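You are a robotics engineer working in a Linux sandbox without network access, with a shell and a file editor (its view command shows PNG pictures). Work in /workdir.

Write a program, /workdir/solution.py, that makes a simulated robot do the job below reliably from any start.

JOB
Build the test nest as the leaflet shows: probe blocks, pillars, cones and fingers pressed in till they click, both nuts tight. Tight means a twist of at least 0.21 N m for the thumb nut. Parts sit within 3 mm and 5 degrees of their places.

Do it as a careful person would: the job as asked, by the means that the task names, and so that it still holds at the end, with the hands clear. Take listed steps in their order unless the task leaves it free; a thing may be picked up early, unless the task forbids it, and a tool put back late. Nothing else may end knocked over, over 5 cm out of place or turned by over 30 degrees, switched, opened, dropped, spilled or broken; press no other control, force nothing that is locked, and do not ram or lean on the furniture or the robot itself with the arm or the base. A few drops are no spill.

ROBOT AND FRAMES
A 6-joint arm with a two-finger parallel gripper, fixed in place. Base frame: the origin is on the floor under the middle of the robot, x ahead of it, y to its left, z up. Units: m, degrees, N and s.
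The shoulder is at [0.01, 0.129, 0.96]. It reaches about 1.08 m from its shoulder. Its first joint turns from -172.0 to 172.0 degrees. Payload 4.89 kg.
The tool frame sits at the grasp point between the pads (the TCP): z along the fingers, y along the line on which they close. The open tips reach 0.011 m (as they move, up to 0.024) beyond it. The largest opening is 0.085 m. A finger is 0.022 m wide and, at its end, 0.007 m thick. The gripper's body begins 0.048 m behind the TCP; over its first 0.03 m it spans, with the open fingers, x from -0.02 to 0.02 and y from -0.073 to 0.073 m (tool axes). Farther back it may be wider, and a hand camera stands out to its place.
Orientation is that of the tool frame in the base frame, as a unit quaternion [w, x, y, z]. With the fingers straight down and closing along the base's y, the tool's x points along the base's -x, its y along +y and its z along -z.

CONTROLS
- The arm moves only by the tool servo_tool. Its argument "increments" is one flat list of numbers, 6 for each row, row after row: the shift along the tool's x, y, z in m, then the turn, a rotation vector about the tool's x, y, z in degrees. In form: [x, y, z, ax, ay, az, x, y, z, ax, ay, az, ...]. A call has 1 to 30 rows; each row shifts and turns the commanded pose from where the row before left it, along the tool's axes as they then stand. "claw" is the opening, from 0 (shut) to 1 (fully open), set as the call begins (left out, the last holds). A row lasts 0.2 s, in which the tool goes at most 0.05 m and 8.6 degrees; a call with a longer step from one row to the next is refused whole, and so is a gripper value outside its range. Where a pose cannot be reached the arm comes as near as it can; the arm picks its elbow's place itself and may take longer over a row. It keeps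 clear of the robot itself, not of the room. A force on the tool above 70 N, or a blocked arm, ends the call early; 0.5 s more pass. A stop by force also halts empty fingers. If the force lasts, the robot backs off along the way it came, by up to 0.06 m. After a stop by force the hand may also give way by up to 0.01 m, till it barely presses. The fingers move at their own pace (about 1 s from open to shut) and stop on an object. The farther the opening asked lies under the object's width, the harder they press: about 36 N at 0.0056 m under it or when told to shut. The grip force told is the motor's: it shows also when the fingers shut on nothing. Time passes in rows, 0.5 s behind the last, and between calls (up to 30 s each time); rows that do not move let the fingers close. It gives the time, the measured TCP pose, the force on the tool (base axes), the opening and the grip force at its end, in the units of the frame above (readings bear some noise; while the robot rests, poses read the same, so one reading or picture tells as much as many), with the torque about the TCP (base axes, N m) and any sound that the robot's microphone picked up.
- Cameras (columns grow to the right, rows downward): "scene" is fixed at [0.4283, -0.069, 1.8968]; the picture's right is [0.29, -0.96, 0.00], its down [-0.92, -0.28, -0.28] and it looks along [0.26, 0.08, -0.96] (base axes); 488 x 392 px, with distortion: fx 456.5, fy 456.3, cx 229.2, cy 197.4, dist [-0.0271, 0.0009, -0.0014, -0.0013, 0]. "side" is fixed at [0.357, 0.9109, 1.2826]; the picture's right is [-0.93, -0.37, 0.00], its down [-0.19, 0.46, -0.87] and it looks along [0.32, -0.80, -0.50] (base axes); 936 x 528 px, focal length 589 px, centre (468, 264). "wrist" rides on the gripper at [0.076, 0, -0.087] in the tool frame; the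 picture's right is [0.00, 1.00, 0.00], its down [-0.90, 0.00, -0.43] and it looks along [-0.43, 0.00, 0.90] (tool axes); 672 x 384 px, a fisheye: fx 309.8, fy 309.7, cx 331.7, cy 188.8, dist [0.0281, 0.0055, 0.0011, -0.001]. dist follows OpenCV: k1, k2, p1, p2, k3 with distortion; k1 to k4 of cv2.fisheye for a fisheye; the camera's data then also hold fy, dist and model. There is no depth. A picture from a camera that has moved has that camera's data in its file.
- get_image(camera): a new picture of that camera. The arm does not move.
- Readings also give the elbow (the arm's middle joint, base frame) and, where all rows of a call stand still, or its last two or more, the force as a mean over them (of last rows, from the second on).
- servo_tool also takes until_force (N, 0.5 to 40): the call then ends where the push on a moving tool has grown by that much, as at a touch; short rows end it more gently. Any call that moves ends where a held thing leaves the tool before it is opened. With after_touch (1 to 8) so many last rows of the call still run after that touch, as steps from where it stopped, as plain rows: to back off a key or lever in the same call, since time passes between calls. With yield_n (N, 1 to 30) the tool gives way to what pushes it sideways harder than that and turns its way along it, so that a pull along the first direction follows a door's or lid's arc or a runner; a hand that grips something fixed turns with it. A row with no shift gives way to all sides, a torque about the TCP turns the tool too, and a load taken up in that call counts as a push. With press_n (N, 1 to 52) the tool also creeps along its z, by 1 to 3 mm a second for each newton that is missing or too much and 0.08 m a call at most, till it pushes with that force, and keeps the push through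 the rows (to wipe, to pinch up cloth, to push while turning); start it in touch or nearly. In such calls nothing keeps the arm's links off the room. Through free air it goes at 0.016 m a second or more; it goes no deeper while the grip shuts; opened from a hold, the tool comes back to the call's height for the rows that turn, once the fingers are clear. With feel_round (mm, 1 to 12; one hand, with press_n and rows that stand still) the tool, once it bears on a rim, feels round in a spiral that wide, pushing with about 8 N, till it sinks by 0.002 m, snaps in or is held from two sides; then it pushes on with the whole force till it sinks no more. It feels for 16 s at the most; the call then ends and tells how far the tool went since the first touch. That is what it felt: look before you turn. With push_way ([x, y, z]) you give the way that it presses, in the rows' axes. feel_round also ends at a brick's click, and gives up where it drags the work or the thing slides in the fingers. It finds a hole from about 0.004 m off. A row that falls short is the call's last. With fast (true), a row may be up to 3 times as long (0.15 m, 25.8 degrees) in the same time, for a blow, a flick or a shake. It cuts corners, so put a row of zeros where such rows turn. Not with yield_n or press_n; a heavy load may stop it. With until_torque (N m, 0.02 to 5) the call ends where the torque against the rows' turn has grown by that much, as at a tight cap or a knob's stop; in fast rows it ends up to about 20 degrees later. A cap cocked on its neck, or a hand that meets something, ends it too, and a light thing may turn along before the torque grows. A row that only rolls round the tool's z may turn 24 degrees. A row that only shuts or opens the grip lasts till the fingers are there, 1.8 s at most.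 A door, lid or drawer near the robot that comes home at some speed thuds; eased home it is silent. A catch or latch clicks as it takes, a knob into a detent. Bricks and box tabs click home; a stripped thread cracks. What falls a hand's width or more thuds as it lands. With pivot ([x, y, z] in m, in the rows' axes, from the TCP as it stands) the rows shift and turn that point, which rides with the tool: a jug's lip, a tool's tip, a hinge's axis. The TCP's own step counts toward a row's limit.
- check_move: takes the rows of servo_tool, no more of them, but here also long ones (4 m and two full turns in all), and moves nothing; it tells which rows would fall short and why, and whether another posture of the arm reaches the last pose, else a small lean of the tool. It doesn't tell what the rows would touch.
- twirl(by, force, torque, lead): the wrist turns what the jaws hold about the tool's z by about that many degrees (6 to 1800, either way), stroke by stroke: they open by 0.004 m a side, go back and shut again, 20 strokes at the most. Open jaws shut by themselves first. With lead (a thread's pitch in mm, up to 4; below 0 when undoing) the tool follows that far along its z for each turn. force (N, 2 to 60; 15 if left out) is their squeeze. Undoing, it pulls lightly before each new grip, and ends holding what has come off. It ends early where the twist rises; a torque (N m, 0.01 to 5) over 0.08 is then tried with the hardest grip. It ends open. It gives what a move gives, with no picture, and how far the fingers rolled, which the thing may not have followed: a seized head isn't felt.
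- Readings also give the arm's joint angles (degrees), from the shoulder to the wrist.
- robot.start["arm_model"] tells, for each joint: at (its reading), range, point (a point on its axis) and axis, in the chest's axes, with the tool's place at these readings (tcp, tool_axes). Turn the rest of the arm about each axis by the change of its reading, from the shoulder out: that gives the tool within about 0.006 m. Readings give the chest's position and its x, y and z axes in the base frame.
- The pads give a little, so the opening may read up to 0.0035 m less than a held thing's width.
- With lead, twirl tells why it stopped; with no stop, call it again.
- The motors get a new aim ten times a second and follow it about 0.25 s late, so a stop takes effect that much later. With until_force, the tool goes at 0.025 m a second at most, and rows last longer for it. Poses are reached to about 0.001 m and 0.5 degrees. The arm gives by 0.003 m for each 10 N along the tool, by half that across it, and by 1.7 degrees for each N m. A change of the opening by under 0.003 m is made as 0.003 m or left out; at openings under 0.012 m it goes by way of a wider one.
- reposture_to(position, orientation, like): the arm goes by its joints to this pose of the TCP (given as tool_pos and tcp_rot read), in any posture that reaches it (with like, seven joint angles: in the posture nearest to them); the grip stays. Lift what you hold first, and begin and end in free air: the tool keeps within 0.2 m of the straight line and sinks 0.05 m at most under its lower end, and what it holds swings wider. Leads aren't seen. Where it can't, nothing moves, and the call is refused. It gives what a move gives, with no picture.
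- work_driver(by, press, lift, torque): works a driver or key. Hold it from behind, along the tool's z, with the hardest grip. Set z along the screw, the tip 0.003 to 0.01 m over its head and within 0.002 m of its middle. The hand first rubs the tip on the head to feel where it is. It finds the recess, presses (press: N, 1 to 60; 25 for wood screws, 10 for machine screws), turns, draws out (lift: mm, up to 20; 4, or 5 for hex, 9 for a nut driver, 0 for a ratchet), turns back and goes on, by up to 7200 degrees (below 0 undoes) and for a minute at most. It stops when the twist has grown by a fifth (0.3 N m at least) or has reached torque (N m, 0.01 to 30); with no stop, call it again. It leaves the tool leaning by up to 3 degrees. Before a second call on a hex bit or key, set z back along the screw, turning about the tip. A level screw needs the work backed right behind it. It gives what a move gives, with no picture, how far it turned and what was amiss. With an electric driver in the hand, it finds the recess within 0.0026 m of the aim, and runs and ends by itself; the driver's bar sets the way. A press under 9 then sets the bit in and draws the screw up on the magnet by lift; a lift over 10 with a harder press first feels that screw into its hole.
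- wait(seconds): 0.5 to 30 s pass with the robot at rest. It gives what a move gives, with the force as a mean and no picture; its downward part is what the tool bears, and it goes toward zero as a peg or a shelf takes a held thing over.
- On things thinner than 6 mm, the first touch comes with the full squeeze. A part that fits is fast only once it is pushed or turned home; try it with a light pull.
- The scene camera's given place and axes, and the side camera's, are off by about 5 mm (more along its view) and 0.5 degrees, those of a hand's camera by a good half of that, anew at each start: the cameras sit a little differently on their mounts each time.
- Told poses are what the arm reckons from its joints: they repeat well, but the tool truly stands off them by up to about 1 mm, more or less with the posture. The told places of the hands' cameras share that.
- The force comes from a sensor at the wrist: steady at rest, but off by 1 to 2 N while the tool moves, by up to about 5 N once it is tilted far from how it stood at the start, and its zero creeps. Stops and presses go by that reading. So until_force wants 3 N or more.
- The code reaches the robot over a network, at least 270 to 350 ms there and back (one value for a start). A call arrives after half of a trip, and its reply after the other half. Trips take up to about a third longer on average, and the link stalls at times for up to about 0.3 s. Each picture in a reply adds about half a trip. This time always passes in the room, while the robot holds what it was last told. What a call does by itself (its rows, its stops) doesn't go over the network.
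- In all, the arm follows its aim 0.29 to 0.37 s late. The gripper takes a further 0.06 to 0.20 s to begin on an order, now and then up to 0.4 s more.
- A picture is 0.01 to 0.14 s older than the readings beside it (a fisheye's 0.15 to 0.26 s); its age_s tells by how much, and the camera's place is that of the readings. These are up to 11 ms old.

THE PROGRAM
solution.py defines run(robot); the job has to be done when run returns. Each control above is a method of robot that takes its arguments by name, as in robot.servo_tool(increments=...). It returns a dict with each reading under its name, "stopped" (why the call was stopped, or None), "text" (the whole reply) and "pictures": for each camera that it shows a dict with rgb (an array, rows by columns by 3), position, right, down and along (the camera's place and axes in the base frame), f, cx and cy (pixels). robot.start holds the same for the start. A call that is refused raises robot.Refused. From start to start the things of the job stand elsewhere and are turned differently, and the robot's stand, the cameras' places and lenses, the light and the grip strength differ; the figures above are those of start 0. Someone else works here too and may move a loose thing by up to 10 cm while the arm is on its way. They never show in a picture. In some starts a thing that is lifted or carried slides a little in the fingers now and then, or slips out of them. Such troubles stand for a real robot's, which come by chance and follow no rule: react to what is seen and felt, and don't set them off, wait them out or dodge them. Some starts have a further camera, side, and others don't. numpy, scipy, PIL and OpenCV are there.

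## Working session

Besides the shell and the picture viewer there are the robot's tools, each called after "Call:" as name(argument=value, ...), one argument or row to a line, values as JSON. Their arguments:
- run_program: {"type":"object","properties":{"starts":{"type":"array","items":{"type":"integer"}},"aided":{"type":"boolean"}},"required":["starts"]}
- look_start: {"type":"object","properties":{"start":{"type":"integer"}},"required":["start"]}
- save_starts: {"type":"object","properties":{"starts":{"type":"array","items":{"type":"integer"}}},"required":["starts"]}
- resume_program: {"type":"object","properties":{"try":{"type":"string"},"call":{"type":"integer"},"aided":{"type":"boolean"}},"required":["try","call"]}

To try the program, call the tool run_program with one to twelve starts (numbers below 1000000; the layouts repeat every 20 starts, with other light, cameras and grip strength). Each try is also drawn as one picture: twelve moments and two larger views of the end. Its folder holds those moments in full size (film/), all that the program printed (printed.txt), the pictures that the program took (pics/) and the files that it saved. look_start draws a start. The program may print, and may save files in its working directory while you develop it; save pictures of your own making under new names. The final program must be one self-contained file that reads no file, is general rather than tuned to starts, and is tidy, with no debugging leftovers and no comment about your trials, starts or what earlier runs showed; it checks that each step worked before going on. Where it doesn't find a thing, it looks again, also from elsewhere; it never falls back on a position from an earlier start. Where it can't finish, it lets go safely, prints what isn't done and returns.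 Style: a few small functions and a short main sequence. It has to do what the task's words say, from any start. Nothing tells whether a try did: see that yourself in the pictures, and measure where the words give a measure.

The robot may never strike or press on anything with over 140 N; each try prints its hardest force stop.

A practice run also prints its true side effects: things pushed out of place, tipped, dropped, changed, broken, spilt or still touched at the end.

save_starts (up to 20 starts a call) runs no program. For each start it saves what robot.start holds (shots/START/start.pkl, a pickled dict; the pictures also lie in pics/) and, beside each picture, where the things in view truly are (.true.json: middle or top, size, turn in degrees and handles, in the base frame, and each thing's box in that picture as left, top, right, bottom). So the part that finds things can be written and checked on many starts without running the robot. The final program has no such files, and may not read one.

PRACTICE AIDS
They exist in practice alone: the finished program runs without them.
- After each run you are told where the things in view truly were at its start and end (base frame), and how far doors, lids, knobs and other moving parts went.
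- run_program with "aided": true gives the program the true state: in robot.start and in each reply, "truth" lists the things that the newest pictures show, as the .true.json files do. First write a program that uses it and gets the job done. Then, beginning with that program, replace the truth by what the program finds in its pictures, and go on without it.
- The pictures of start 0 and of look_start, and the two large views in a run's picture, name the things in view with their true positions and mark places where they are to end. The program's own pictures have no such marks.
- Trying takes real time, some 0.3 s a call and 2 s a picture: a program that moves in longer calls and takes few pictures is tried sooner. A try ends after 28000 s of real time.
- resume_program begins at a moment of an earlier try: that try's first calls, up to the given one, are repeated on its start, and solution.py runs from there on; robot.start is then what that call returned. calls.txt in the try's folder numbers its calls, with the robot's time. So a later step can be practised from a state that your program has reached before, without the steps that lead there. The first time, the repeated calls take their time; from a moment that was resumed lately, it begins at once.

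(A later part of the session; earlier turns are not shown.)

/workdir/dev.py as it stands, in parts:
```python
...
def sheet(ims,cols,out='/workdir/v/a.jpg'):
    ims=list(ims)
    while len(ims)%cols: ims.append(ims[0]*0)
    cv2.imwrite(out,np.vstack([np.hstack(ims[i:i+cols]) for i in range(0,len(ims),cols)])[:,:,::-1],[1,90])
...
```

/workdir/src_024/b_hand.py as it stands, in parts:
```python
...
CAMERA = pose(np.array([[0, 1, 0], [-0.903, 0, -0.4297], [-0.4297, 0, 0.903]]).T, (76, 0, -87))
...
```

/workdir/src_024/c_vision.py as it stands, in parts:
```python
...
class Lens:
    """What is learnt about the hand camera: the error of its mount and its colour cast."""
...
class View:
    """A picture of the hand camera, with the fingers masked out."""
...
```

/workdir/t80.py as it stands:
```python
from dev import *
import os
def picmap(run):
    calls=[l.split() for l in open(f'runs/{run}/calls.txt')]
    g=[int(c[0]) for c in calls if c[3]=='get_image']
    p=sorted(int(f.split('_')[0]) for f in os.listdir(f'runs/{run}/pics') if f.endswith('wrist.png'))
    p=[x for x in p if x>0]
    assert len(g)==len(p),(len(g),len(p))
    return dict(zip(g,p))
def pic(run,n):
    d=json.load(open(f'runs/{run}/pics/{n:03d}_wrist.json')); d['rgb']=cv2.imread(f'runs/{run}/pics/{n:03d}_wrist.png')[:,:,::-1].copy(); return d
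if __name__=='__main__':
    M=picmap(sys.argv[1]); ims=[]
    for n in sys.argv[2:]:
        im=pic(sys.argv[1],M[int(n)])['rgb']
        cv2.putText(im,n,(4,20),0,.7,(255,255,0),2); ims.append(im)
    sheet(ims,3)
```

Call:
run_program(
  starts=[161,166,167,169,171,174,175,178,179,180,197,198],
)

```text
start 161: the program ran to its end; ended at 2546 s after 929 calls; force stops 0; side effects: none; picture: runs/025_start161/film.png
truly, at the start (base frame, m): nest base middle [0.645, 0.11, 0.8], turned 92.0 degrees; carrier plate middle [0.542, -0.202, 0.771], turned -73.0 degrees; reference board middle [0.715, -0.105, 0.764], turned -90.0 degrees; spacer sleeve middle [0.819, -0.232, 0.76], turned -13.0 degrees; spacer sleeve middle [0.769, 0.048, 0.76], turned -58.0 degrees; press bar middle [0.495, 0.125, 0.762], turned -94.0 degrees; red probe block middle [0.532, 0.602, 0.75], turned 168.0 degrees; blue probe block middle [0.447, 0.332, 0.749], turned 15.0 degrees; yellow probe block middle [0.727, 0.577, 0.752], turned -120.0 degrees; support pillar middle [0.809, 0.428, 0.747], turned 37.0 degrees; support pillar middle [0.529, 0.286, 0.747], turned -11.0 degrees; support pillar middle [0.455, 0.294, 0.747], turned 80.0 degrees; support pillar middle [0.459, 0.392, 0.747], turned 43.0 degrees; guide cone middle [0.454, 0.488, 0.746], turned -154.0 degrees; guide cone middle [0.474, 0.568, 0.746], turned -38.0 degrees; guide cone middle [0.791, 0.571, 0.746], turned -89.0 degrees
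truly, at the end (base frame, m): nest base middle [0.645, 0.11, 0.8], turned 92.0 degrees; carrier plate middle [0.644, 0.11, 0.801], turned 92.0 degrees; reference board middle [0.644, 0.109, 0.802], turned 92.0 degrees; spacer sleeve middle [0.648, 0.012, 0.814], turned 23.0 degrees; spacer sleeve middle [0.641, 0.208, 0.814], turned -36.0 degrees; press bar middle [0.645, 0.111, 0.84], turned -88.0 degrees; red probe block middle [0.628, 0.069, 0.773], turned 92.0 degrees; blue probe block middle [0.673, 0.111, 0.773], turned 92.0 degrees; yellow probe block middle [0.621, 0.143, 0.773], turned 92.0 degrees; support pillar middle [0.589, 0.03, 0.769], turned 118.0 degrees; support pillar middle [0.7, 0.19, 0.769], turned -35.0 degrees; support pillar middle [0.705, 0.034, 0.769], turned 149.0 degrees; support pillar middle [0.584, 0.186, 0.769], turned 153.0 degrees; guide cone middle [0.704, 0.152, 0.8], turned 96.0 degrees; guide cone middle [0.617, 0.04, 0.8], turned 119.0 degrees; guide cone middle [0.584, 0.068, 0.8], turned 95.0 degrees
Trying again: the arm was stopped on its way: stopped in row 2: the held thing left the tool; the commanded pose is now the measured one.
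Trying again: the arm was stopped on its way: stopped in row 7: the held thing left the tool; the commanded pose is now the measured one.
The test nest is built.

start 166: the program ran to its end; ended at 2494 s after 964 calls; force stops 0; side effects: none; picture: runs/025_start166/film.png
truly, at the start (base frame, m): nest base middle [0.681, 0.105, 0.8], turned -86.0 degrees; carrier plate middle [0.537, -0.223, 0.771], turned -94.0 degrees; reference board middle [0.709, -0.185, 0.766], turned 95.0 degrees; spacer sleeve middle [0.607, -0.047, 0.76], turned -130.0 degrees; spacer sleeve middle [0.732, -0.072, 0.76], turned 151.0 degrees; press bar middle [0.484, 0.088, 0.762], turned -85.0 degrees; red probe block middle [0.82, 0.304, 0.75], turned -39.0 degrees; blue probe block middle [0.542, 0.518, 0.749], turned 78.0 degrees; yellow probe block middle [0.677, 0.552, 0.752], turned -55.0 degrees; support pillar middle [0.45, 0.446, 0.747], turned -138.0 degrees; support pillar middle [0.766, 0.339, 0.747], turned -99.0 degrees; support pillar middle [0.486, 0.51, 0.747], turned 142.0 degrees; support pillar middle [0.544, 0.047, 0.747], turned 19.0 degrees; guide cone middle [0.821, 0.402, 0.746], turned 131.0 degrees; guide cone middle [0.609, 0.517, 0.746], turned 113.0 degrees; guide cone middle [0.45, 0.405, 0.746], turned 167.0 degrees
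truly, at the end (base frame, m): nest base middle [0.681, 0.105, 0.8], turned -87.0 degrees; carrier plate middle [0.681, 0.105, 0.801], turned -86.0 degrees; reference board middle [0.681, 0.104, 0.802], turned -86.0 degrees; spacer sleeve middle [0.675, 0.203, 0.814], turned -79.0 degrees; spacer sleeve middle [0.687, 0.007, 0.814], turned 167.0 degrees; press bar middle [0.681, 0.105, 0.84], turned -87.0 degrees; red probe block middle [0.696, 0.146, 0.773], turned 93.0 degrees; blue probe block middle [0.653, 0.103, 0.773], turned 93.0 degrees; yellow probe block middle [0.705, 0.072, 0.773], turned 93.0 degrees; support pillar middle [0.744, 0.031, 0.769], turned 111.0 degrees; support pillar middle [0.628, 0.024, 0.769], turned -24.0 degrees; support pillar middle [0.618, 0.179, 0.769], turned 60.0 degrees; support pillar middle [0.734, 0.186, 0.769], turned 122.0 degrees; guide cone middle [0.622, 0.061, 0.8], turned 104.0 degrees; guide cone middle [0.707, 0.175, 0.8], turned 49.0 degrees; guide cone middle [0.74, 0.148, 0.8], turned 117.0 degrees
Trying again: the arm was stopped on its way: stopped in row 15: the held thing left the tool; the commanded pose is now the measured one.
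Trying again: the arm was stopped on its way: stopped in row 21: the held thing left the tool; the commanded pose is now the measured one.
The test nest is built.

start 167: the program ran to its end; ended at 2251 s after 861 calls; force stops 0; side effects: none; picture: runs/025_start167/film.png
truly, at the start (base frame, m): nest base middle [0.655, -0.02, 0.8], turned -90.0 degrees; carrier plate middle [0.544, -0.299, 0.771], turned 88.0 degrees; reference board middle [0.734, -0.285, 0.764], turned -91.0 degrees; spacer sleeve middle [0.837, -0.511, 0.76], turned 8.0 degrees; spacer sleeve middle [0.778, -0.372, 0.749], turned -93.0 degrees; press bar middle [0.5, -0.02, 0.762], turned -90.0 degrees; red probe block middle [0.716, 0.387, 0.753], turned 75.0 degrees; blue probe block middle [0.495, 0.121, 0.749], turned -11.0 degrees; yellow probe block middle [0.665, 0.133, 0.754], turned -6.0 degrees; support pillar middle [0.79, 0.26, 0.747], turned -36.0 degrees; support pillar middle [0.544, 0.038, 0.747], turned -162.0 degrees; support pillar middle [0.447, -0.077, 0.747], turned 100.0 degrees; support pillar middle [0.453, 0.012, 0.747], turned 136.0 degrees; guide cone middle [0.543, 0.45, 0.746], turned -79.0 degrees; guide cone middle [0.59, 0.119, 0.746], turned 148.0 degrees; guide cone middle [0.775, 0.1, 0.746], turned -133.0 degrees
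truly, at the end (base frame, m): nest base middle [0.655, -0.02, 0.8], turned -90.0 degrees; carrier plate middle [0.655, -0.021, 0.801], turned -90.0 degrees; reference board middle [0.655, -0.021, 0.802], turned -90.0 degrees; spacer sleeve middle [0.655, 0.078, 0.814], turned 41.0 degrees; spacer sleeve middle [0.655, -0.118, 0.814], turned 120.0 degrees; press bar middle [0.655, -0.02, 0.84], turned -90.0 degrees; red probe block middle [0.673, 0.02, 0.773], turned 90.0 degrees; blue probe block middle [0.627, -0.02, 0.773], turned 90.0 degrees; yellow probe block middle [0.677, -0.054, 0.773], turned 90.0 degrees; support pillar middle [0.597, 0.058, 0.769], turned -6.0 degrees; support pillar middle [0.713, -0.098, 0.769], turned 55.0 degrees; support pillar middle [0.713, 0.058, 0.769], turned 93.0 degrees; support pillar middle [0.597, -0.098, 0.769], turned 37.0 degrees; guide cone middle [0.594, -0.06, 0.8], turned 66.0 degrees; guide cone middle [0.686, 0.048, 0.8], turned 11.0 degrees; guide cone middle [0.717, 0.019, 0.8], turned 37.0 degrees
The test nest is built.

start 169: the program ran to its end; ended at 2228 s after 831 calls; force stops 0; side effects: none; picture: runs/025_start169/film.png
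truly, at the start (base frame, m): nest base middle [0.781, -0.052, 0.8], turned -88.0 degrees; carrier plate middle [0.627, -0.34, 0.771], turned -92.0 degrees; reference board middle [0.785, -0.27, 0.764], turned -90.0 degrees; spacer sleeve middle [0.691, -0.483, 0.76], turned 151.0 degrees; spacer sleeve middle [0.93, -0.444, 0.76], turned -176.0 degrees; press bar middle [0.546, 0.008, 0.758], turned -94.0 degrees; red probe block middle [0.765, 0.441, 0.75], turned -147.0 degrees; blue probe block middle [0.619, 0.111, 0.749], turned 6.0 degrees; yellow probe block middle [0.657, -0.009, 0.752], turned -124.0 degrees; support pillar middle [0.531, 0.219, 0.747], turned 74.0 degrees; support pillar middle [0.619, 0.391, 0.747], turned 107.0 degrees; support pillar middle [0.837, 0.381, 0.747], turned -60.0 degrees; support pillar middle [0.61, -0.14, 0.747], turned -124.0 degrees; guide cone middle [0.86, 0.241, 0.746], turned -50.0 degrees; guide cone middle [0.69, 0.416, 0.746], turned 133.0 degrees; guide cone middle [0.7, 0.096, 0.746], turned -167.0 degrees
truly, at the end (base frame, m): nest base middle [0.781, -0.052, 0.8], turned -88.0 degrees; carrier plate middle [0.782, -0.052, 0.801], turned -88.0 degrees; reference board middle [0.782, -0.053, 0.802], turned -88.0 degrees; spacer sleeve middle [0.784, -0.15, 0.814], turned -141.0 degrees; spacer sleeve middle [0.778, 0.047, 0.814], turned -147.0 degrees; press bar middle [0.781, -0.052, 0.839], turned -89.0 degrees; red probe block middle [0.798, -0.011, 0.773], turned 92.0 degrees; blue probe block middle [0.753, -0.053, 0.773], turned 92.0 degrees; yellow probe block middle [0.804, -0.085, 0.773], turned 92.0 degrees; support pillar middle [0.725, -0.131, 0.769], turned -7.0 degrees; support pillar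 middle [0.841, -0.128, 0.769], turned 157.0 degrees; support pillar middle [0.721, 0.025, 0.769], turned -126.0 degrees; support pillar middle [0.837, 0.028, 0.769], turned -151.0 degrees; guide cone middle [0.81, 0.017, 0.8], turned 119.0 degrees; guide cone middle [0.842, -0.011, 0.8], turned 54.0 degrees; guide cone middle [0.721, -0.094, 0.8], turned 136.0 degrees
Trying again: the fingers shut to 0.0 mm on the pillar.
The test nest is built.

start 171: the program ran to its end; ended at 2602 s after 951 calls; force stops 0; side effects: none; picture: runs/025_start171/film.png
truly, at the start (base frame, m): nest base middle [0.805, -0.07, 0.8], turned -90.0 degrees; carrier plate middle [0.638, -0.332, 0.771], turned -71.0 degrees; reference board middle [0.829, -0.286, 0.764], turned -73.0 degrees; spacer sleeve middle [0.896, -0.598, 0.76], turned 129.0 degrees; spacer sleeve middle [0.794, -0.525, 0.76], turned 53.0 degrees; press bar middle [0.674, -0.076, 0.762], turned 92.0 degrees; red probe block middle [0.741, 0.343, 0.75], turned 31.0 degrees; blue probe block middle [0.811, 0.372, 0.749], turned 171.0 degrees; yellow probe block middle [0.596, 0.037, 0.752], turned -148.0 degrees; support pillar middle [0.607, 0.138, 0.747], turned 126.0 degrees; support pillar middle [0.581, 0.078, 0.747], turned 57.0 degrees; support pillar middle [0.92, 0.145, 0.747], turned 175.0 degrees; support pillar middle [0.907, -0.111, 0.747], turned 82.0 degrees; guide cone middle [0.588, 0.253, 0.746], turned -172.0 degrees; guide cone middle [0.604, 0.167, 0.746], turned -98.0 degrees; guide cone middle [0.95, 0.222, 0.746], turned 67.0 degrees
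truly, at the end (base frame, m): nest base middle [0.805, -0.07, 0.8], turned -90.0 degrees; carrier plate middle [0.805, -0.071, 0.801], turned -90.0 degrees; reference board middle [0.805, -0.07, 0.802], turned -90.0 degrees; spacer sleeve middle [0.805, 0.027, 0.813], turned -157.0 degrees; spacer sleeve middle [0.805, -0.168, 0.814], turned 100.0 degrees; press bar middle [0.805, -0.07, 0.839], turned 90.0 degrees; red probe block middle [0.823, -0.03, 0.773], turned 90.0 degrees; blue probe block middle [0.777, -0.07, 0.773], turned 90.0 degrees; yellow probe block middle [0.827, -0.104, 0.773], turned 90.0 degrees; support pillar middle [0.747, -0.148, 0.769], turned 107.0 degrees; support pillar middle [0.863, 0.008, 0.769], turned 125.0 degrees; support pillar middle [0.747, 0.008, 0.769], turned -4.0 degrees; support pillar middle [0.863, -0.148, 0.769], turned 7.0 degrees; guide cone middle [0.744, -0.111, 0.8], turned 79.0 degrees; guide cone middle [0.867, -0.031, 0.8], turned 74.0 degrees; guide cone middle [0.835, -0.002, 0.8], turned 56.0 degrees
Trying again: the fingers stopped 4 mm short of the pillar.
The test nest is built.

start 174: the program ran to its end; ended at 2158 s after 763 calls; force stops 0; side effects: none; picture: runs/025_start174/film.png
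truly, at the start (base frame, m): nest base middle [0.778, 0.047, 0.8], turned 89.0 degrees; carrier plate middle [0.629, -0.224, 0.771], turned -86.0 degrees; reference board middle [0.792, -0.2, 0.763], turned 178.0 degrees; spacer sleeve middle [0.66, -0.37, 0.76], turned 31.0 degrees; spacer sleeve middle [0.923, -0.274, 0.76], turned 93.0 degrees; press bar middle [0.636, 0.053, 0.762], turned -99.0 degrees; red probe block middle [0.55, 0.217, 0.75], turned 60.0 degrees; blue probe block middle [0.541, 0.134, 0.749], turned -36.0 degrees; yellow probe block middle [0.735, 0.29, 0.767], turned -90.0 degrees; support pillar middle [0.564, 0.47, 0.747], turned 27.0 degrees; support pillar middle [0.649, 0.534, 0.747], turned 135.0 degrees; support pillar middle [0.762, 0.225, 0.747], turned -79.0 degrees; support pillar middle [0.891, 0.179, 0.747], turned -63.0 degrees; guide cone middle [0.548, 0.37, 0.746], turned -64.0 degrees; guide cone middle [0.622, 0.189, 0.746], turned 179.0 degrees; guide cone middle [0.68, 0.201, 0.746], turned 70.0 degrees
truly, at the end (base frame, m): nest base middle [0.778, 0.047, 0.8], turned 89.0 degrees; carrier plate middle [0.778, 0.047, 0.801], turned 89.0 degrees; reference board middle [0.779, 0.048, 0.802], turned 89.0 degrees; spacer sleeve middle [0.775, -0.051, 0.813], turned 83.0 degrees; spacer sleeve middle [0.78, 0.145, 0.814], turned -176.0 degrees; press bar middle [0.778, 0.047, 0.839], turned -91.0 degrees; red probe block middle [0.759, 0.007, 0.773], turned 89.0 degrees; blue probe block middle [0.806, 0.046, 0.773], turned 89.0 degrees; yellow probe block middle [0.757, 0.081, 0.773], turned -91.0 degrees; support pillar middle [0.834, -0.033, 0.769], turned -16.0 degrees; support pillar middle [0.722, 0.126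, 0.769], turned 130.0 degrees; support pillar middle [0.718, -0.03, 0.769], turned 174.0 degrees; support pillar middle [0.838, 0.123, 0.769], turned 136.0 degrees; guide cone middle [0.747, -0.021, 0.8], turned 151.0 degrees; guide cone middle [0.841, 0.086, 0.8], turned 70.0 degrees; guide cone middle [0.716, 0.009, 0.8], turned 14.0 degrees
The test nest is built.

start 175: the program ran to its end; ended at 2409 s after 911 calls; force stops 0; side effects: none; picture: runs/025_start175/film.png
truly, at the start (base frame, m): nest base middle [0.655, 0.08, 0.8], turned -90.0 degrees; carrier plate middle [0.509, -0.332, 0.769], turned 101.0 degrees; reference board middle [0.693, -0.138, 0.764], turned -37.0 degrees; spacer sleeve middle [0.869, -0.161, 0.76], turned 0.0 degrees; spacer sleeve middle [0.819, -0.371, 0.76], turned -42.0 degrees; press bar middle [0.443, 0.113, 0.746], turned -93.0 degrees; red probe block middle [0.43, 0.35, 0.75], turned 162.0 degrees; blue probe block middle [0.787, 0.248, 0.749], turned 12.0 degrees; yellow probe block middle [0.773, 0.417, 0.752], turned -112.0 degrees; support pillar middle [0.504, 0.227, 0.747], turned 49.0 degrees; support pillar middle [0.581, 0.222, 0.747], turned 101.0 degrees; support pillar middle [0.787, 0.379, 0.747], turned 141.0 degrees; support pillar middle [0.552, 0.488, 0.747], turned 23.0 degrees; guide cone middle [0.469, 0.5, 0.746], turned 77.0 degrees; guide cone middle [0.786, 0.19, 0.746], turned 134.0 degrees; guide cone middle [0.442, 0.401, 0.746], turned -167.0 degrees
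truly, at the end (base frame, m): nest base middle [0.655, 0.08, 0.8], turned -90.0 degrees; carrier plate middle [0.655, 0.08, 0.801], turned -90.0 degrees; reference board middle [0.655, 0.08, 0.802], turned -90.0 degrees; spacer sleeve middle [0.655, 0.178, 0.814], turned 40.0 degrees; spacer sleeve middle [0.656, -0.018, 0.814], turned 2.0 degrees; press bar middle [0.655, 0.08, 0.839], turned -90.0 degrees; red probe block middle [0.673, 0.12, 0.773], turned 90.0 degrees; yellow probe block middle [0.677, 0.046, 0.773], turned -90.0 degrees; support pillar middle [0.713, 0.002, 0.769], turned 48.0 degrees; support pillar middle [0.713, 0.158, 0.769], turned 33.0 degrees; support pillar middle [0.597, 0.158, 0.769], turned -58.0 degrees; support pillar middle [0.597, 0.002, 0.769], turned -137.0 degrees; guide cone middle [0.594, 0.04, 0.8], turned 32.0 degrees; guide cone middle [0.717, 0.12, 0.8], turned 97.0 degrees; guide cone middle [0.625, 0.011, 0.8], turned 139.0 degrees; guide cone middle [0.685, 0.149, 0.8], turned 163.0 degrees
The test nest is built.

start 178: the program ran to its end; ended at 1375 s after 594 calls; force stops 0; side effects: none; picture: runs/025_start178/film.png
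truly, at the start (base frame, m): nest base middle [0.616, 0.078, 0.8], turned -85.0 degrees; carrier plate middle [0.488, -0.21, 0.771], turned -86.0 degrees; reference board middle [0.659, -0.136, 0.764], turned -82.0 degrees; spacer sleeve middle [0.902, -0.268, 0.76], turned 5.0 degrees; spacer sleeve middle [0.553, -0.372, 0.76], turned 103.0 degrees; press bar middle [0.408, 0.042, 0.755], turned 92.0 degrees; red probe block middle [0.78, 0.328, 0.75], turned -5.0 degrees; blue probe block middle [0.434, 0.462, 0.767], turned -139.0 degrees; yellow probe block middle [0.48, 0.585, 0.752], turned -119.0 degrees; support pillar middle [0.376, 0.49, 0.747], turned 132.0 degrees; support pillar middle [0.515, 0.511, 0.747], turned 126.0 degrees; support pillar middle [0.405, 0.219, 0.747], turned 60.0 degrees; support pillar middle [0.698, 0.234, 0.747], turned -173.0 degrees; guide cone middle [0.756, 0.411, 0.746], turned 48.0 degrees; guide cone middle [0.499, -0.034, 0.746], turned -154.0 degrees; guide cone middle [0.453, 0.206, 0.746], turned -16.0 degrees
truly, at the end (base frame, m): nest base middle [0.616, 0.078, 0.8], turned -85.0 degrees; carrier plate middle [0.488, -0.21, 0.771], turned -86.0 degrees; reference board middle [0.659, -0.136, 0.764], turned -82.0 degrees; spacer sleeve middle [0.902, -0.268, 0.76], turned 5.0 degrees; spacer sleeve middle [0.553, -0.372, 0.76], turned 103.0 degrees; press bar middle [0.408, 0.042, 0.755], turned 92.0 degrees; red probe block middle [0.63, 0.119, 0.773], turned 95.0 degrees; blue probe block middle [0.588, 0.075, 0.773], turned -85.0 degrees; yellow probe block middle [0.641, 0.046, 0.773], turned 95.0 degrees; support pillar middle [0.551, 0.151, 0.769], turned 22.0 degrees; support pillar middle [0.667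, 0.161, 0.769], turned 28.0 degrees; support pillar middle [0.099, 0.133, 0.056], turned 113.0 degrees; support pillar middle [0.68, 0.005, 0.769], turned -125.0 degrees; guide cone middle [0.756, 0.411, 0.746], turned 48.0 degrees; guide cone middle [0.499, -0.034, 0.746], turned -154.0 degrees; guide cone middle [0.453, 0.206, 0.746], turned -16.0 degrees
Trying again: the arm was stopped on its way: stopped in row 12: the held thing left the tool; the commanded pose is now the measured one.
Trying again: the arm was stopped on its way: stopped in row 11: the held thing left the tool; the commanded pose is now the measured one.
Stopped: no pillar can be taken. Not fitted: pillar, carrier plate, cone, cone, cone, cone, board, sleeve, sleeve, press bar, thumb nut, thumb nut, finger, finger.

start 179: the program ran to its end; ended at 3065 s after 1233 calls; force stops 0; side effects: none; picture: runs/025_start179/film.png
truly, at the start (base frame, m): nest base middle [0.639, -0.091, 0.8], turned -87.0 degrees; carrier plate middle [0.439, -0.362, 0.771], turned -110.0 degrees; reference board middle [0.654, -0.296, 0.764], turned -83.0 degrees; spacer sleeve middle [0.794, -0.396, 0.76], turned -67.0 degrees; spacer sleeve middle [0.579, -0.459, 0.76], turned -157.0 degrees; press bar middle [0.407, -0.105, 0.746], turned -90.0 degrees; red probe block middle [0.407, 0.261, 0.753], turned 163.0 degrees; blue probe block middle [0.503, 0.061, 0.749], turned 131.0 degrees; yellow probe block middle [0.583, 0.07, 0.752], turned -21.0 degrees; support pillar middle [0.702, 0.323, 0.747], turned -64.0 degrees; support pillar middle [0.385, 0.212, 0.747], turned -42.0 degrees; support pillar middle [0.402, 0.342, 0.747], turned -89.0 degrees; support pillar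 middle [0.745, 0.224, 0.747], turned 57.0 degrees; guide cone middle [0.412, 0.391, 0.746], turned -56.0 degrees; guide cone middle [0.664, 0.378, 0.746], turned -141.0 degrees; guide cone middle [0.436, 0.062, 0.746], turned -105.0 degrees
truly, at the end (base frame, m): nest base middle [0.639, -0.091, 0.8], turned -87.0 degrees; carrier plate middle [0.639, -0.092, 0.801], turned -87.0 degrees; reference board middle [0.64, -0.092, 0.802], turned -87.0 degrees; spacer sleeve middle [0.645, -0.189, 0.814], turned -124.0 degrees; spacer sleeve middle [0.633, 0.007, 0.814], turned -109.0 degrees; press bar middle [0.639, -0.092, 0.839], turned -87.0 degrees; red probe block middle [0.655, -0.05, 0.773], turned 93.0 degrees; blue probe block middle [0.611, -0.093, 0.773], turned 93.0 degrees; yellow probe block middle [0.663, -0.124, 0.773], turned 93.0 degrees; support pillar middle [0.701, -0.166, 0.769], turned -61.0 degrees; support pillar middle [0.577, -0.017, 0.769], turned -33.0 degrees; support pillar middle [0.693, -0.01, 0.769], turned -69.0 degrees; support pillar middle [0.585, -0.172, 0.769], turned 47.0 degrees; guide cone middle [0.58, -0.135, 0.8], turned -16.0 degrees; guide cone middle [0.613, -0.163, 0.8], turned -109.0 degrees; guide cone middle [0.699, -0.048, 0.8], turned -2.0 degrees
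Trying again: the arm was stopped on its way: stopped in row 20: the held thing left the tool; the commanded pose is now the measured one.
Trying again: the arm was stopped on its way: stopped in row 12: the held thing left the tool; the commanded pose is now the measured one.
Trying again: the fingers shut to 0.0 mm on the cone.
Trying again: the fingers stopped 9 mm short of the cone.
Trying again: the arm was stopped on its way: stopped in row 7: the held thing left the tool; the commanded pose is now the measured one.
Trying again: the fingers shut to 0.0 mm on the cone.
Trying again: the arm was stopped on its way: stopped in row 16: the held thing left the tool; the commanded pose is now the measured one.
The test nest is built.

start 180: the program ran to its end; ended at 2436 s after 915 calls; force stops 0; side effects: none; picture: runs/025_start180/film.png
truly, at the start (base frame, m): nest base middle [0.768, 0.058, 0.8], turned 87.0 degrees; carrier plate middle [0.613, -0.345, 0.765], turned -123.0 degrees; reference board middle [0.833, -0.15, 0.764], turned -92.0 degrees; spacer sleeve middle [0.889, -0.442, 0.76], turned -172.0 degrees; spacer sleeve middle [0.928, -0.258, 0.76], turned -155.0 degrees; press bar middle [0.636, 0.062, 0.762], turned -90.0 degrees; red probe block middle [0.55, 0.274, 0.75], turned -127.0 degrees; blue probe block middle [0.525, 0.399, 0.749], turned -163.0 degrees; yellow probe block middle [0.878, 0.246, 0.752], turned 115.0 degrees; support pillar middle [0.56, 0.335, 0.747], turned 92.0 degrees; support pillar middle [0.73, 0.482, 0.747], turned 169.0 degrees; support pillar middle [0.693, 0.483, 0.747], turned -25.0 degrees; support pillar middle [0.528, 0.218, 0.747], turned -149.0 degrees; guide cone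 middle [0.643, 0.512, 0.746], turned -155.0 degrees; guide cone middle [0.589, 0.507, 0.746], turned -166.0 degrees; guide cone middle [0.555, 0.144, 0.746], turned -72.0 degrees
truly, at the end (base frame, m): nest base middle [0.768, 0.058, 0.8], turned 87.0 degrees; carrier plate middle [0.768, 0.058, 0.801], turned 87.0 degrees; reference board middle [0.768, 0.057, 0.802], turned 87.0 degrees; spacer sleeve middle [0.773, 0.156, 0.814], turned 169.0 degrees; spacer sleeve middle [0.763, -0.04, 0.813], turned -100.0 degrees; press bar middle [0.768, 0.059, 0.84], turned -93.0 degrees; red probe block middle [0.748, 0.019, 0.773], turned 87.0 degrees; blue probe block middle [0.796, 0.057, 0.773], turned 87.0 degrees; yellow probe block middle [0.747, 0.093, 0.773], turned 87.0 degrees; support pillar middle [0.706, -0.017, 0.769], turned -21.0 degrees; support pillar middle [0.714, 0.139, 0.769], turned -106.0 degrees; support pillar middle [0.822, -0.023, 0.769], turned -172.0 degrees; support pillar middle [0.829, 0.133, 0.769], turned -9.0 degrees; guide cone middle [0.705, 0.021, 0.8], turned 61.0 degrees; guide cone middle [0.735, -0.009, 0.8], turned 13.0 degrees; guide cone middle [0.802, 0.125, 0.8], turned 45.0 degrees
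Trying again: the fingers shut to 0.0 mm on the thumb nut.
The test nest is built.

start 197: the program ran to its end; ended at 2391 s after 893 calls; force stops 0; side effects: none; picture: runs/025_start197/film.png
truly, at the start (base frame, m): nest base middle [0.778, 0.006, 0.8], turned -92.0 degrees; carrier plate middle [0.65, -0.26, 0.771], turned -88.0 degrees; reference board middle [0.867, -0.208, 0.764], turned -66.0 degrees; spacer sleeve middle [0.779, -0.366, 0.76], turned -88.0 degrees; spacer sleeve middle [0.991, -0.29, 0.76], turned -48.0 degrees; press bar middle [0.646, 0.005, 0.762], turned -83.0 degrees; red probe block middle [0.925, 0.152, 0.75], turned 170.0 degrees; blue probe block middle [0.677, 0.487, 0.749], turned 110.0 degrees; yellow probe block middle [0.915, 0.019, 0.752], turned -127.0 degrees; support pillar middle [0.745, 0.179, 0.747], turned -118.0 degrees; support pillar middle [0.587, 0.169, 0.747], turned -94.0 degrees; support pillar middle [0.901, 0.229, 0.747], turned -139.0 degrees; support pillar middle [0.655, 0.189, 0.747], turned 176.0 degrees; guide cone middle [0.685, 0.158, 0.746], turned 50.0 degrees; guide cone middle [0.966, 0.34, 0.746], turned -121.0 degrees; guide cone middle [0.584, 0.005, 0.746], turned -43.0 degrees
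truly, at the end (base frame, m): nest base middle [0.778, 0.007, 0.8], turned -93.0 degrees; carrier plate middle [0.778, 0.006, 0.801], turned -93.0 degrees; reference board middle [0.778, 0.007, 0.802], turned -93.0 degrees; spacer sleeve middle [0.783, 0.105, 0.814], turned -2.0 degrees; spacer sleeve middle [0.774, -0.091, 0.814], turned -37.0 degrees; press bar middle [0.778, 0.006, 0.84], turned -92.0 degrees; red probe block middle [0.798, 0.046, 0.773], turned 87.0 degrees; blue probe block middle [0.75, 0.008, 0.773], turned 87.0 degrees; yellow probe block middle [0.798, -0.028, 0.773], turned 87.0 degrees; support pillar middle [0.839, 0.082, 0.769], turned -135.0 degrees; support pillar middle [0.833, -0.074, 0.769], turned -159.0 degrees; support pillar middle [0.724, 0.087, 0.769], turned -141.0 degrees; guide cone middle [0.841, 0.044, 0.8], turned 101.0 degrees; guide cone middle [0.745, -0.061, 0.8], turned 77.0 degrees; guide cone middle [0.715, -0.031, 0.8], turned 49.0 degrees; guide cone middle [0.811, 0.074, 0.8], turned 122.0 degrees
The test nest is built.

start 198: the program ran to its end; ended at 2341 s after 843 calls; force stops 0; side effects: none; picture: runs/025_start198/film.png
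truly, at the start (base frame, m): nest base middle [0.616, 0.078, 0.8], turned -85.0 degrees; carrier plate middle [0.488, -0.21, 0.771], turned -86.0 degrees; reference board middle [0.659, -0.136, 0.764], turned -82.0 degrees; spacer sleeve middle [0.902, -0.268, 0.76], turned 5.0 degrees; spacer sleeve middle [0.553, -0.372, 0.76], turned 103.0 degrees; press bar middle [0.408, 0.042, 0.755], turned 92.0 degrees; red probe block middle [0.78, 0.328, 0.75], turned -5.0 degrees; blue probe block middle [0.434, 0.462, 0.767], turned -139.0 degrees; yellow probe block middle [0.48, 0.585, 0.752], turned -119.0 degrees; support pillar middle [0.376, 0.49, 0.747], turned 132.0 degrees; support pillar middle [0.515, 0.511, 0.747], turned 126.0 degrees; support pillar middle [0.405, 0.219, 0.747], turned 60.0 degrees; support pillar middle [0.698, 0.234, 0.747], turned -173.0 degrees; guide cone middle [0.756, 0.411, 0.746], turned 48.0 degrees; guide cone middle [0.499, -0.034, 0.746], turned -154.0 degrees; guide cone middle [0.453, 0.206, 0.746], turned -16.0 degrees
truly, at the end (base frame, m): nest base middle [0.615, 0.078, 0.8], turned -85.0 degrees; carrier plate middle [0.616, 0.077, 0.801], turned -85.0 degrees; reference board middle [0.616, 0.076, 0.802], turned -86.0 degrees; spacer sleeve middle [0.624, -0.02, 0.814], turned -36.0 degrees; spacer sleeve middle [0.607, 0.175, 0.813], turned 168.0 degrees; press bar middle [0.615, 0.077, 0.839], turned 95.0 degrees; red probe block middle [0.63, 0.119, 0.773], turned 95.0 degrees; blue probe block middle [0.588, 0.075, 0.773], turned -85.0 degrees; yellow probe block middle [0.64, 0.046, 0.773], turned 95.0 degrees; support pillar middle [0.551, 0.15, 0.769], turned -23.0 degrees; support pillar middle [0.68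, 0.005, 0.769], turned -38.0 degrees; support pillar middle [0.667, 0.16, 0.769], turned 154.0 degrees; support pillar middle [0.564, -0.005, 0.769], turned 7.0 degrees; guide cone middle [0.592, 0.006, 0.8], turned 104.0 degrees; guide cone middle [0.64, 0.148, 0.8], turned 94.0 degrees; guide cone middle [0.674, 0.122, 0.8], turned 94.0 degrees
The test nest is built.
```

```bash
cd /workdir; export OMP_NUM_THREADS=1; awk '{printf "%s", substr($4,1,1)}' runs/025_start178/calls.txt | fold -w 100 | nl -v0 -i100; for r in 175 197; do echo $r; awk '{printf "%s", substr($4,1,1)}' runs/025_start$r/calls.txt | fold -w 100 | nl -v0 -i100; done
```

```text
     0	ssgsgsgsgsgsgsgsgsgsgsgsgsgsgsgsgsgsgsssgsgsgsgsgsgsgsgssgsgssssssssgssssssgsgssssssgssssssgsgssssss
   100	sgsssssssgsgssssssgssssssgsgssssssgssssssgsgssssssgssssssgsgssssssgssssssgsgsssssssgssssssgsgssssssg
   200	ssssssgsgssssssgssssssgsgsssssssgssssssgsgssssssgssssssgsgssssssssgsgssgsgsgsgsgsgsgsgsgsgsgsgsgsgsg
   300	sgsgsgsssgsgsgsgsgsgsgsgssgsgssssssssgsgssgsgssgsgsgsgsgsgsgsgssgsgssssssgssssssgsgssssssgssssssgsgs
   400	sgsgssgsgssgsgssgsgssgsgsgsgsgsgsgsgsgsgsgsgsgsgsgsgsgsgsssgsgssgsgssgsgsgsgsgsgsgsgsgsgsgsgsgsgsgsg
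   500	sgsgssgsgssgsgssgsgssgsgssgsgssgsgsgsgsgsgsgsgsgsgsgsgsgsgsgsgsgsgsssgsgssgsgssgsgsssgsgssgsgs
175
     0	ssgsgsgsgsgsgsgsgsgsgsgsgsgsgsgsgsgsgsssgsgsgsgsgsgsgsgssgsgssssssgssssssgsgssssssgssssssgsgsssssssg
   100	ssssssgsgssssssgssssssgsgssssssgssssssgsgssssssgssssssgsgssssssgssssssgsgssssssgssssssgsgssssssgssss
   200	ssgsgssssssgssssssssgsgssssssgssssssgsgssssssgssssssgsgssssssgssssssgsgssssssgssssssgsgssssssgssssss
   300	gsgssssssgssssssgsgssssssgssssssgsgssgsgsgsgsgsgsgsgsgsgsgsgsgsgsgsgsgsgssgsgssssssgssssssgsgssssssg
   400	ssssssgsgssssssgssssssgsgsgsgsgsgsgsgssgsgssssssssgssssssgsgssgsgssssssgssssssgsgssssssgssssssgsgsss
   500	sssgssssssgsgssssssgssssssgsgsssssssgssssssgsgssssssgssssssgsgssssssgssssssgsgssssssssgssssssgsgssss
   600	ssgssssssgsgssssssgssssssgsgssssssgssssssgsgssssssgsssssgssssssgsgssssssgssssssgsgssgsgssssssgssssss
   700	ssgsgssssssgssssssssgsgsgsgsgsgsgsgssgsgssssssgssssssssgsgsssgsgsgsgsgsgsgsgssgsgsssssssgsssstststss
   800	sssgsgsgsgsgsgsgsgssgsgssssssgsssststststsssssgsgsgsgsgsgsgsgssgsgssssssgssssssgsgsgsgsgsgsgsgssgsgs
   900	sssssgsssss
197
     0	ssgsgsgsgsgsgsgsgsgsgsgsgsgsgsgsgsgsgsssgsgsgsgsgsgsgsgssgsgsssssssgssssssgsgsssssssgssssssssgsgssss
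   100	ssgssssssgsgsssssssgssssssgsgssssssgssssssgsgssssssgssssssgsgssssssgssssssgsgssssssgssssssgsgssssssg
   200	ssssssgsgssssssgssssssgsgsssssssgssssssgsgssssssgssssssgsgssssssgssssssgsgsssssssgssssssgsgssssssgss
   300	ssssgsgssssssgssssssgsgssssssgssssssgsgssssssgssssssgsgssssssgssssssgsgssssssgssssssgsgsgsgsgsgsgsgs
   400	sgsgssssssgssssssgsgssgsgsssssssgssssssgsgssssssssgsssssssgsgssssssgssssssgsgssssssgssssssgsgssssssg
   500	ssssssssgsgssssssgssssssgsgsssssssgssssssgsgssssssgssssssssgsgssssssgssssssgsgsssssssgssssssgsgsssss
   600	sgssssssssgsgssssssgssssssgsgsssssssgssssssgsgssgsgsssssssgssssssssssgsgssssssgssssssssgsgsgsgsgsgsg
   700	sgssgsgssssssgssssssgsgsssgsgsgsgsgsgsgsgssgsgsssssssgsssstststsssssgsgsgsgsgsgsgsgssgsgsssssssgssss
   800	ssgsgssssssgsssststststsssssgsgsgsgsgsgsgsgssgsgssssssgssssssgsgsgsgsgsgsgsgssgsgssssssgsssss
```

View /workdir/runs/025_start178/film.png

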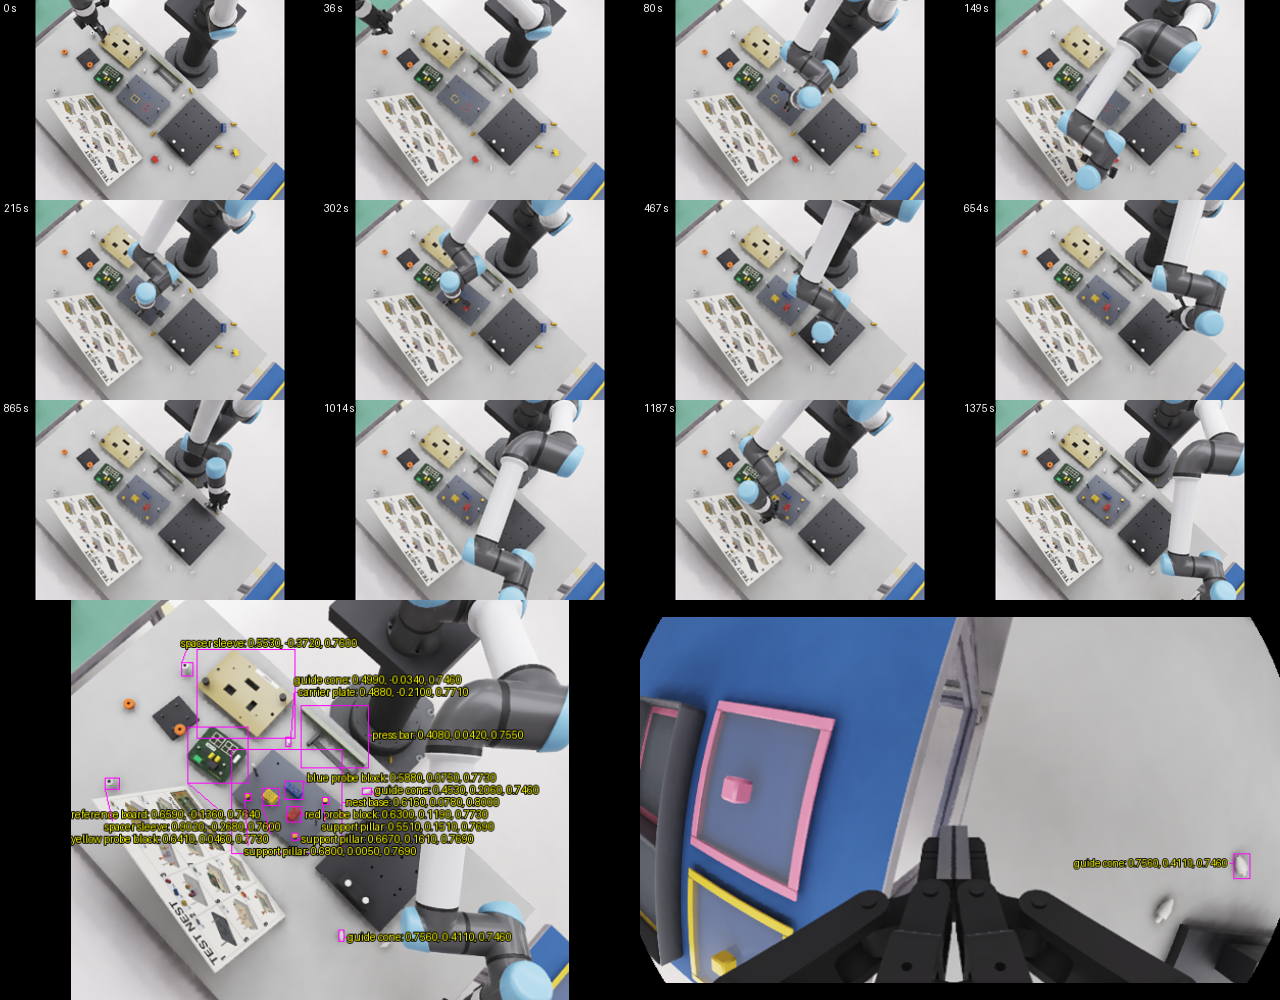

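```bash
cd /workdir; export OMP_NUM_THREADS=1; sed -n '253,270p;305,345p' runs/025_start178/calls.txt | awk '{printf "%s:%s:%s ", $1,$2,substr($4,1,1)}'; python t80.py 025_start178 256 258 267 269 310 312 327 329 338 340 343 345; python - <<'E'
from t80 import *
M=picmap('025_start178')
for n in (256,258,267,269,310,312,327,329,338,340,343,345):
    v=View(pic('025_start178',M[n]),Lens(),0); T=v.told@inv(CAMERA); print(n,v.told[:3,3].round(),v.told[:3,2].round(2),T[:3,3].round())
E
```

```text
253:612.3:s 254:614.3:s 255:618.2:s 256:618.6:g 257:620.6:s 258:620.9:g 259:624.1:s 260:626.9:s 261:630.1:s 262:632.1:s 263:633.5:s 264:637.1:s 265:638.8:s 266:640.9:s 267:641.3:g 268:643.3:s 269:643.6:g 270:647.6:s 305:703.5:s 306:703.8:g 307:735.5:s 308:743.0:s 309:746.4:s 310:746.7:g 311:749.4:s 312:749.7:g 313:753.1:s 314:753.4:g 315:756.0:s 316:756.4:g 317:759.8:s 318:760.1:g 319:762.8:s 320:763.1:g 321:766.5:s 322:766.9:g 323:769.7:s 324:770.0:g 325:773.7:s 326:777.5:s 327:777.8:g 328:779.9:s 329:780.2:g 330:783.1:s 331:790.5:s 332:793.7:s 333:795.7:s 334:797.1:s 335:800.5:s 336:802.1:s 337:805.1:s 338:805.4:g 339:807.4:s 340:807.7:g 341:812.1:s 342:814.3:s 343:814.6:g 344:816.7:s 345:817.0:g 256 [432. 198. 922.] [ 0.07  0.12 -0.99] [456. 238. 816.]
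258 [371. 234. 922.] [ 0.07  0.12 -0.99] [395. 274. 816.]
267 [474. 276. 937.] [ 0.06  0.13 -0.99] [495. 318. 832.]
269 [412. 309. 938.] [ 0.06  0.12 -0.99] [433. 350. 832.]
310 [ 492.   63. 1025.] [ 0.32  0.16 -0.93] [508. 105. 919.]
312 [613.  79. 981.] [-0.02  0.13 -0.99] [607. 125. 875.]
327 [340. 492. 921.] [-0.02 -0.14 -0.99] [333. 446. 816.]
329 [410. 485. 922.] [-0.02 -0.14 -0.99] [404. 439. 817.]
338 [457. 404. 938.] [ 0.04  0.14 -0.99] [470. 448. 832.]
340 [390. 422. 938.] [ 0.04  0.14 -0.99] [402. 467. 832.]
343 [425. 373. 921.] [ 0.04  0.14 -0.99] [438. 418. 816.]
345 [359. 393. 922.] [ 0.03  0.13 -0.99] [371. 437. 817.]
```

View /workdir/v/a.jpg

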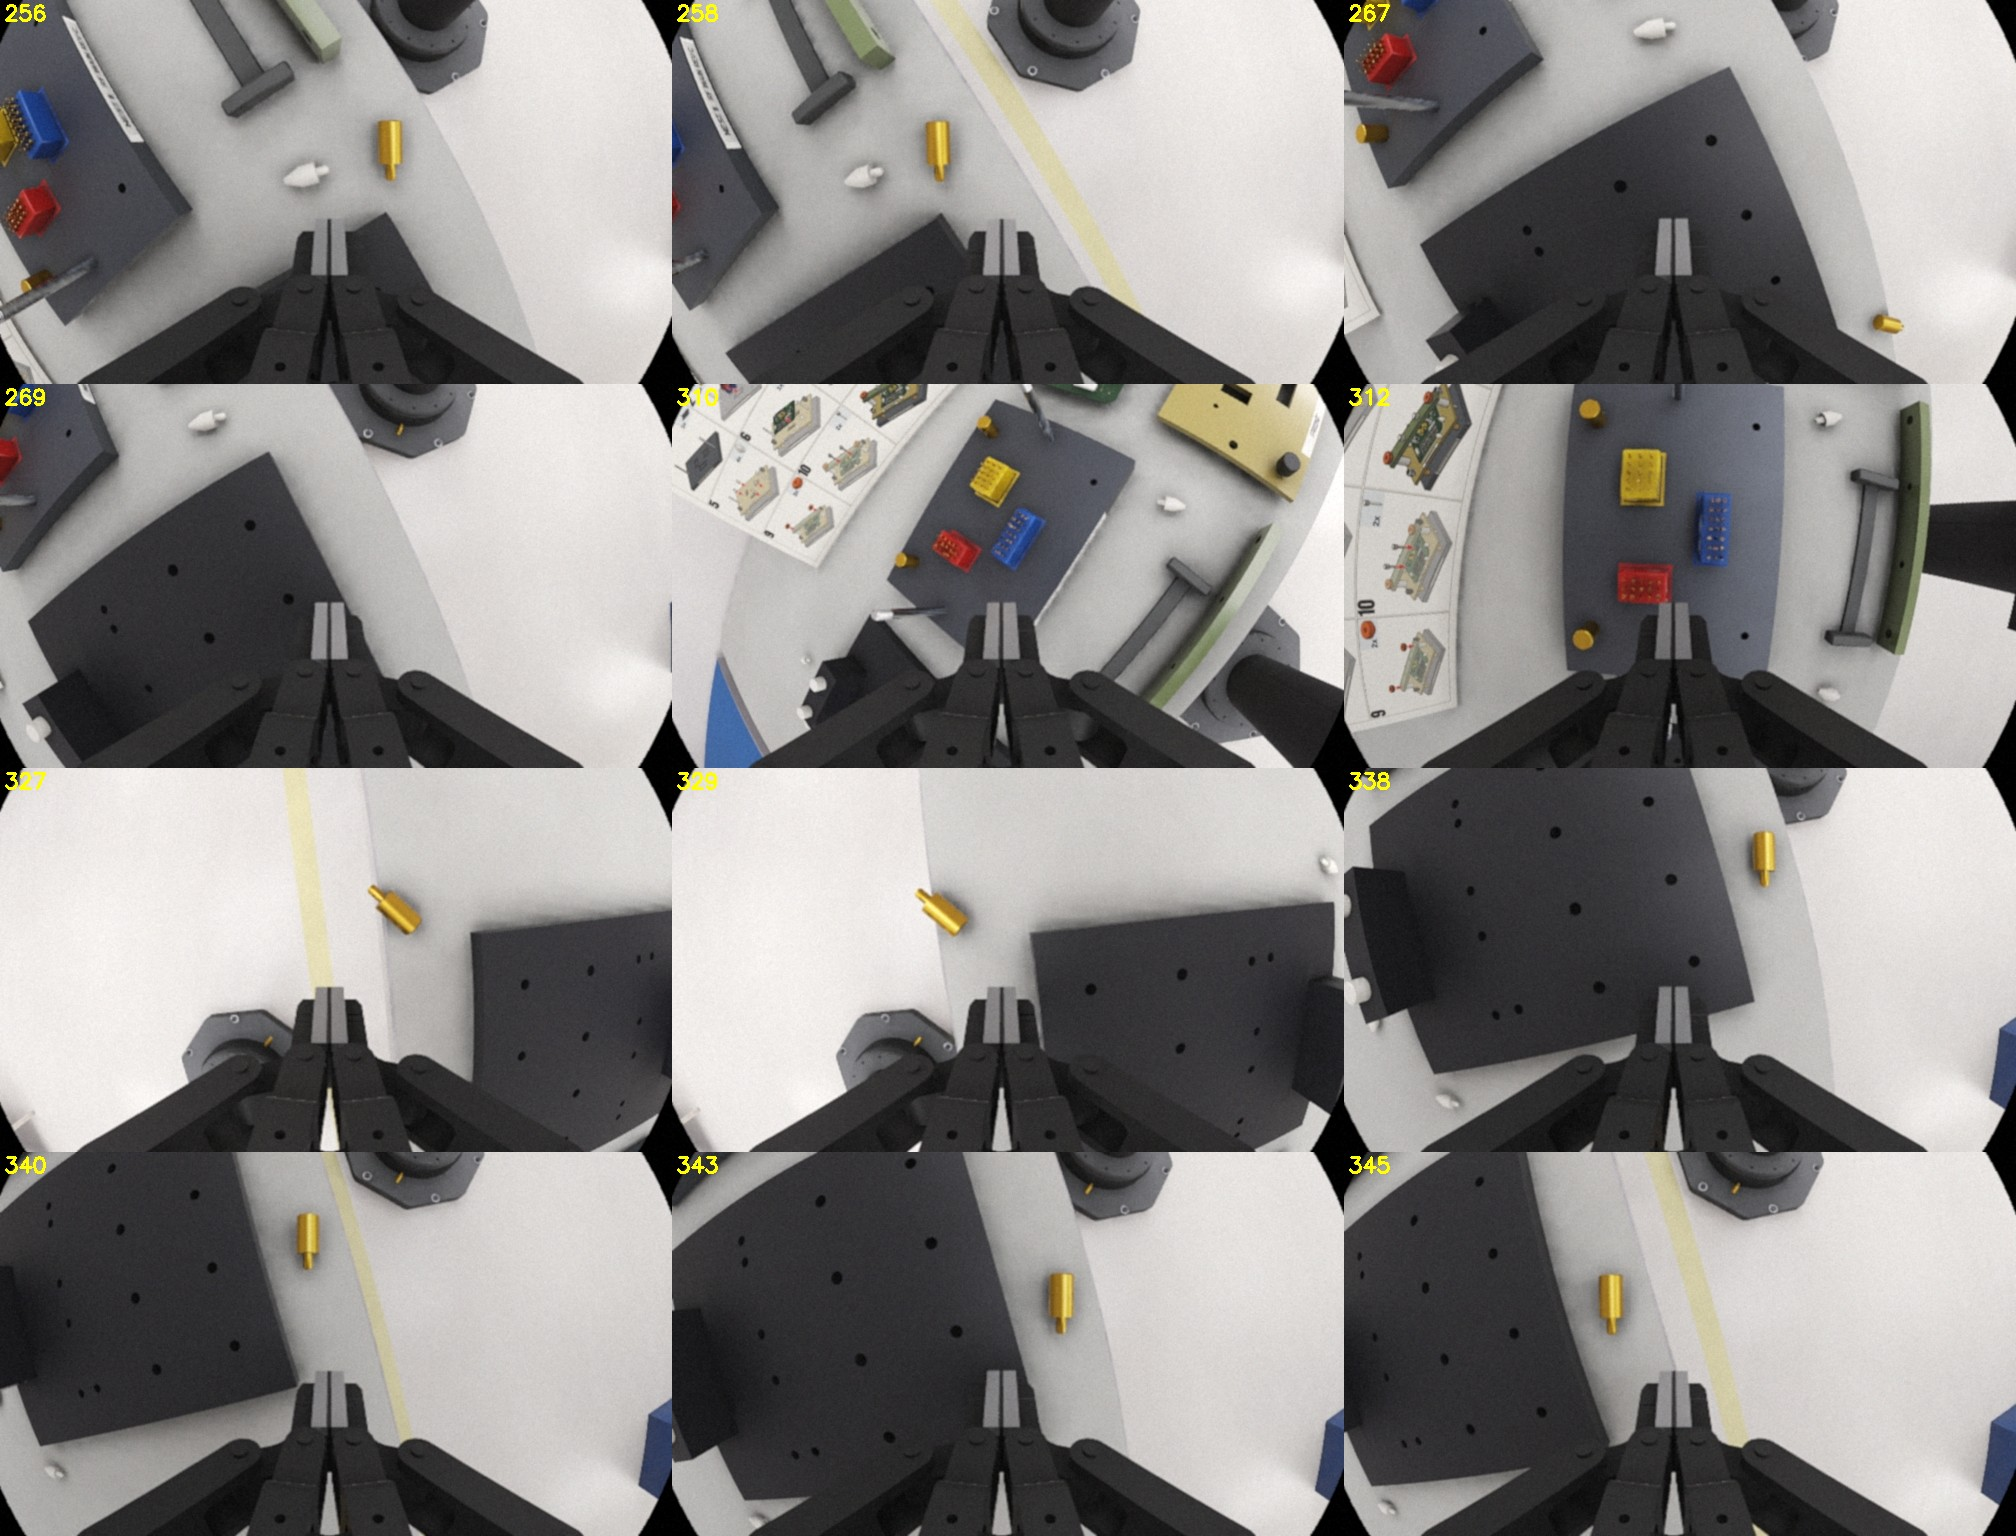

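```bash
cd /workdir; export OMP_NUM_THREADS=1; cat > t87.py <<'E'
from t80 import *
import re
ims=[]
for n in (161,166,167,169,171,174,175,179,180,197,198):
    run=f'025_start{n}'; M=picmap(run)
    s=''.join(l.split()[3][0] for l in open(f'runs/{run}/calls.txt'))
    # the look around the nest that comes last before the carrier is lifted
    hits=[m for m in re.finditer(r'(?<=s)s(?:sg){2}sssssss?s?gssssss|(?<=sssssss?)x',s)] if 0 else None
    ends=[m for m in re.finditer(r'ssssss(?:sg){7,8}ssgsg|sssss(?:sg){7,8}ssgsg',s)]
    m=[m for m in ends if m.start()>250][0]
    g=[i+1 for i in range(m.start(),m.end()) if s[i]=='g'][:-2]
    best=g[1]
    im=pic(run,M[best])['rgb'][:330,90:580].copy(); cv2.putText(im,f'{n} @{best}',(4,20),0,.7,(255,0,255),2); ims.append(im)
sheet(ims,4)
E
python t87.py
```

```text
(no output)
```

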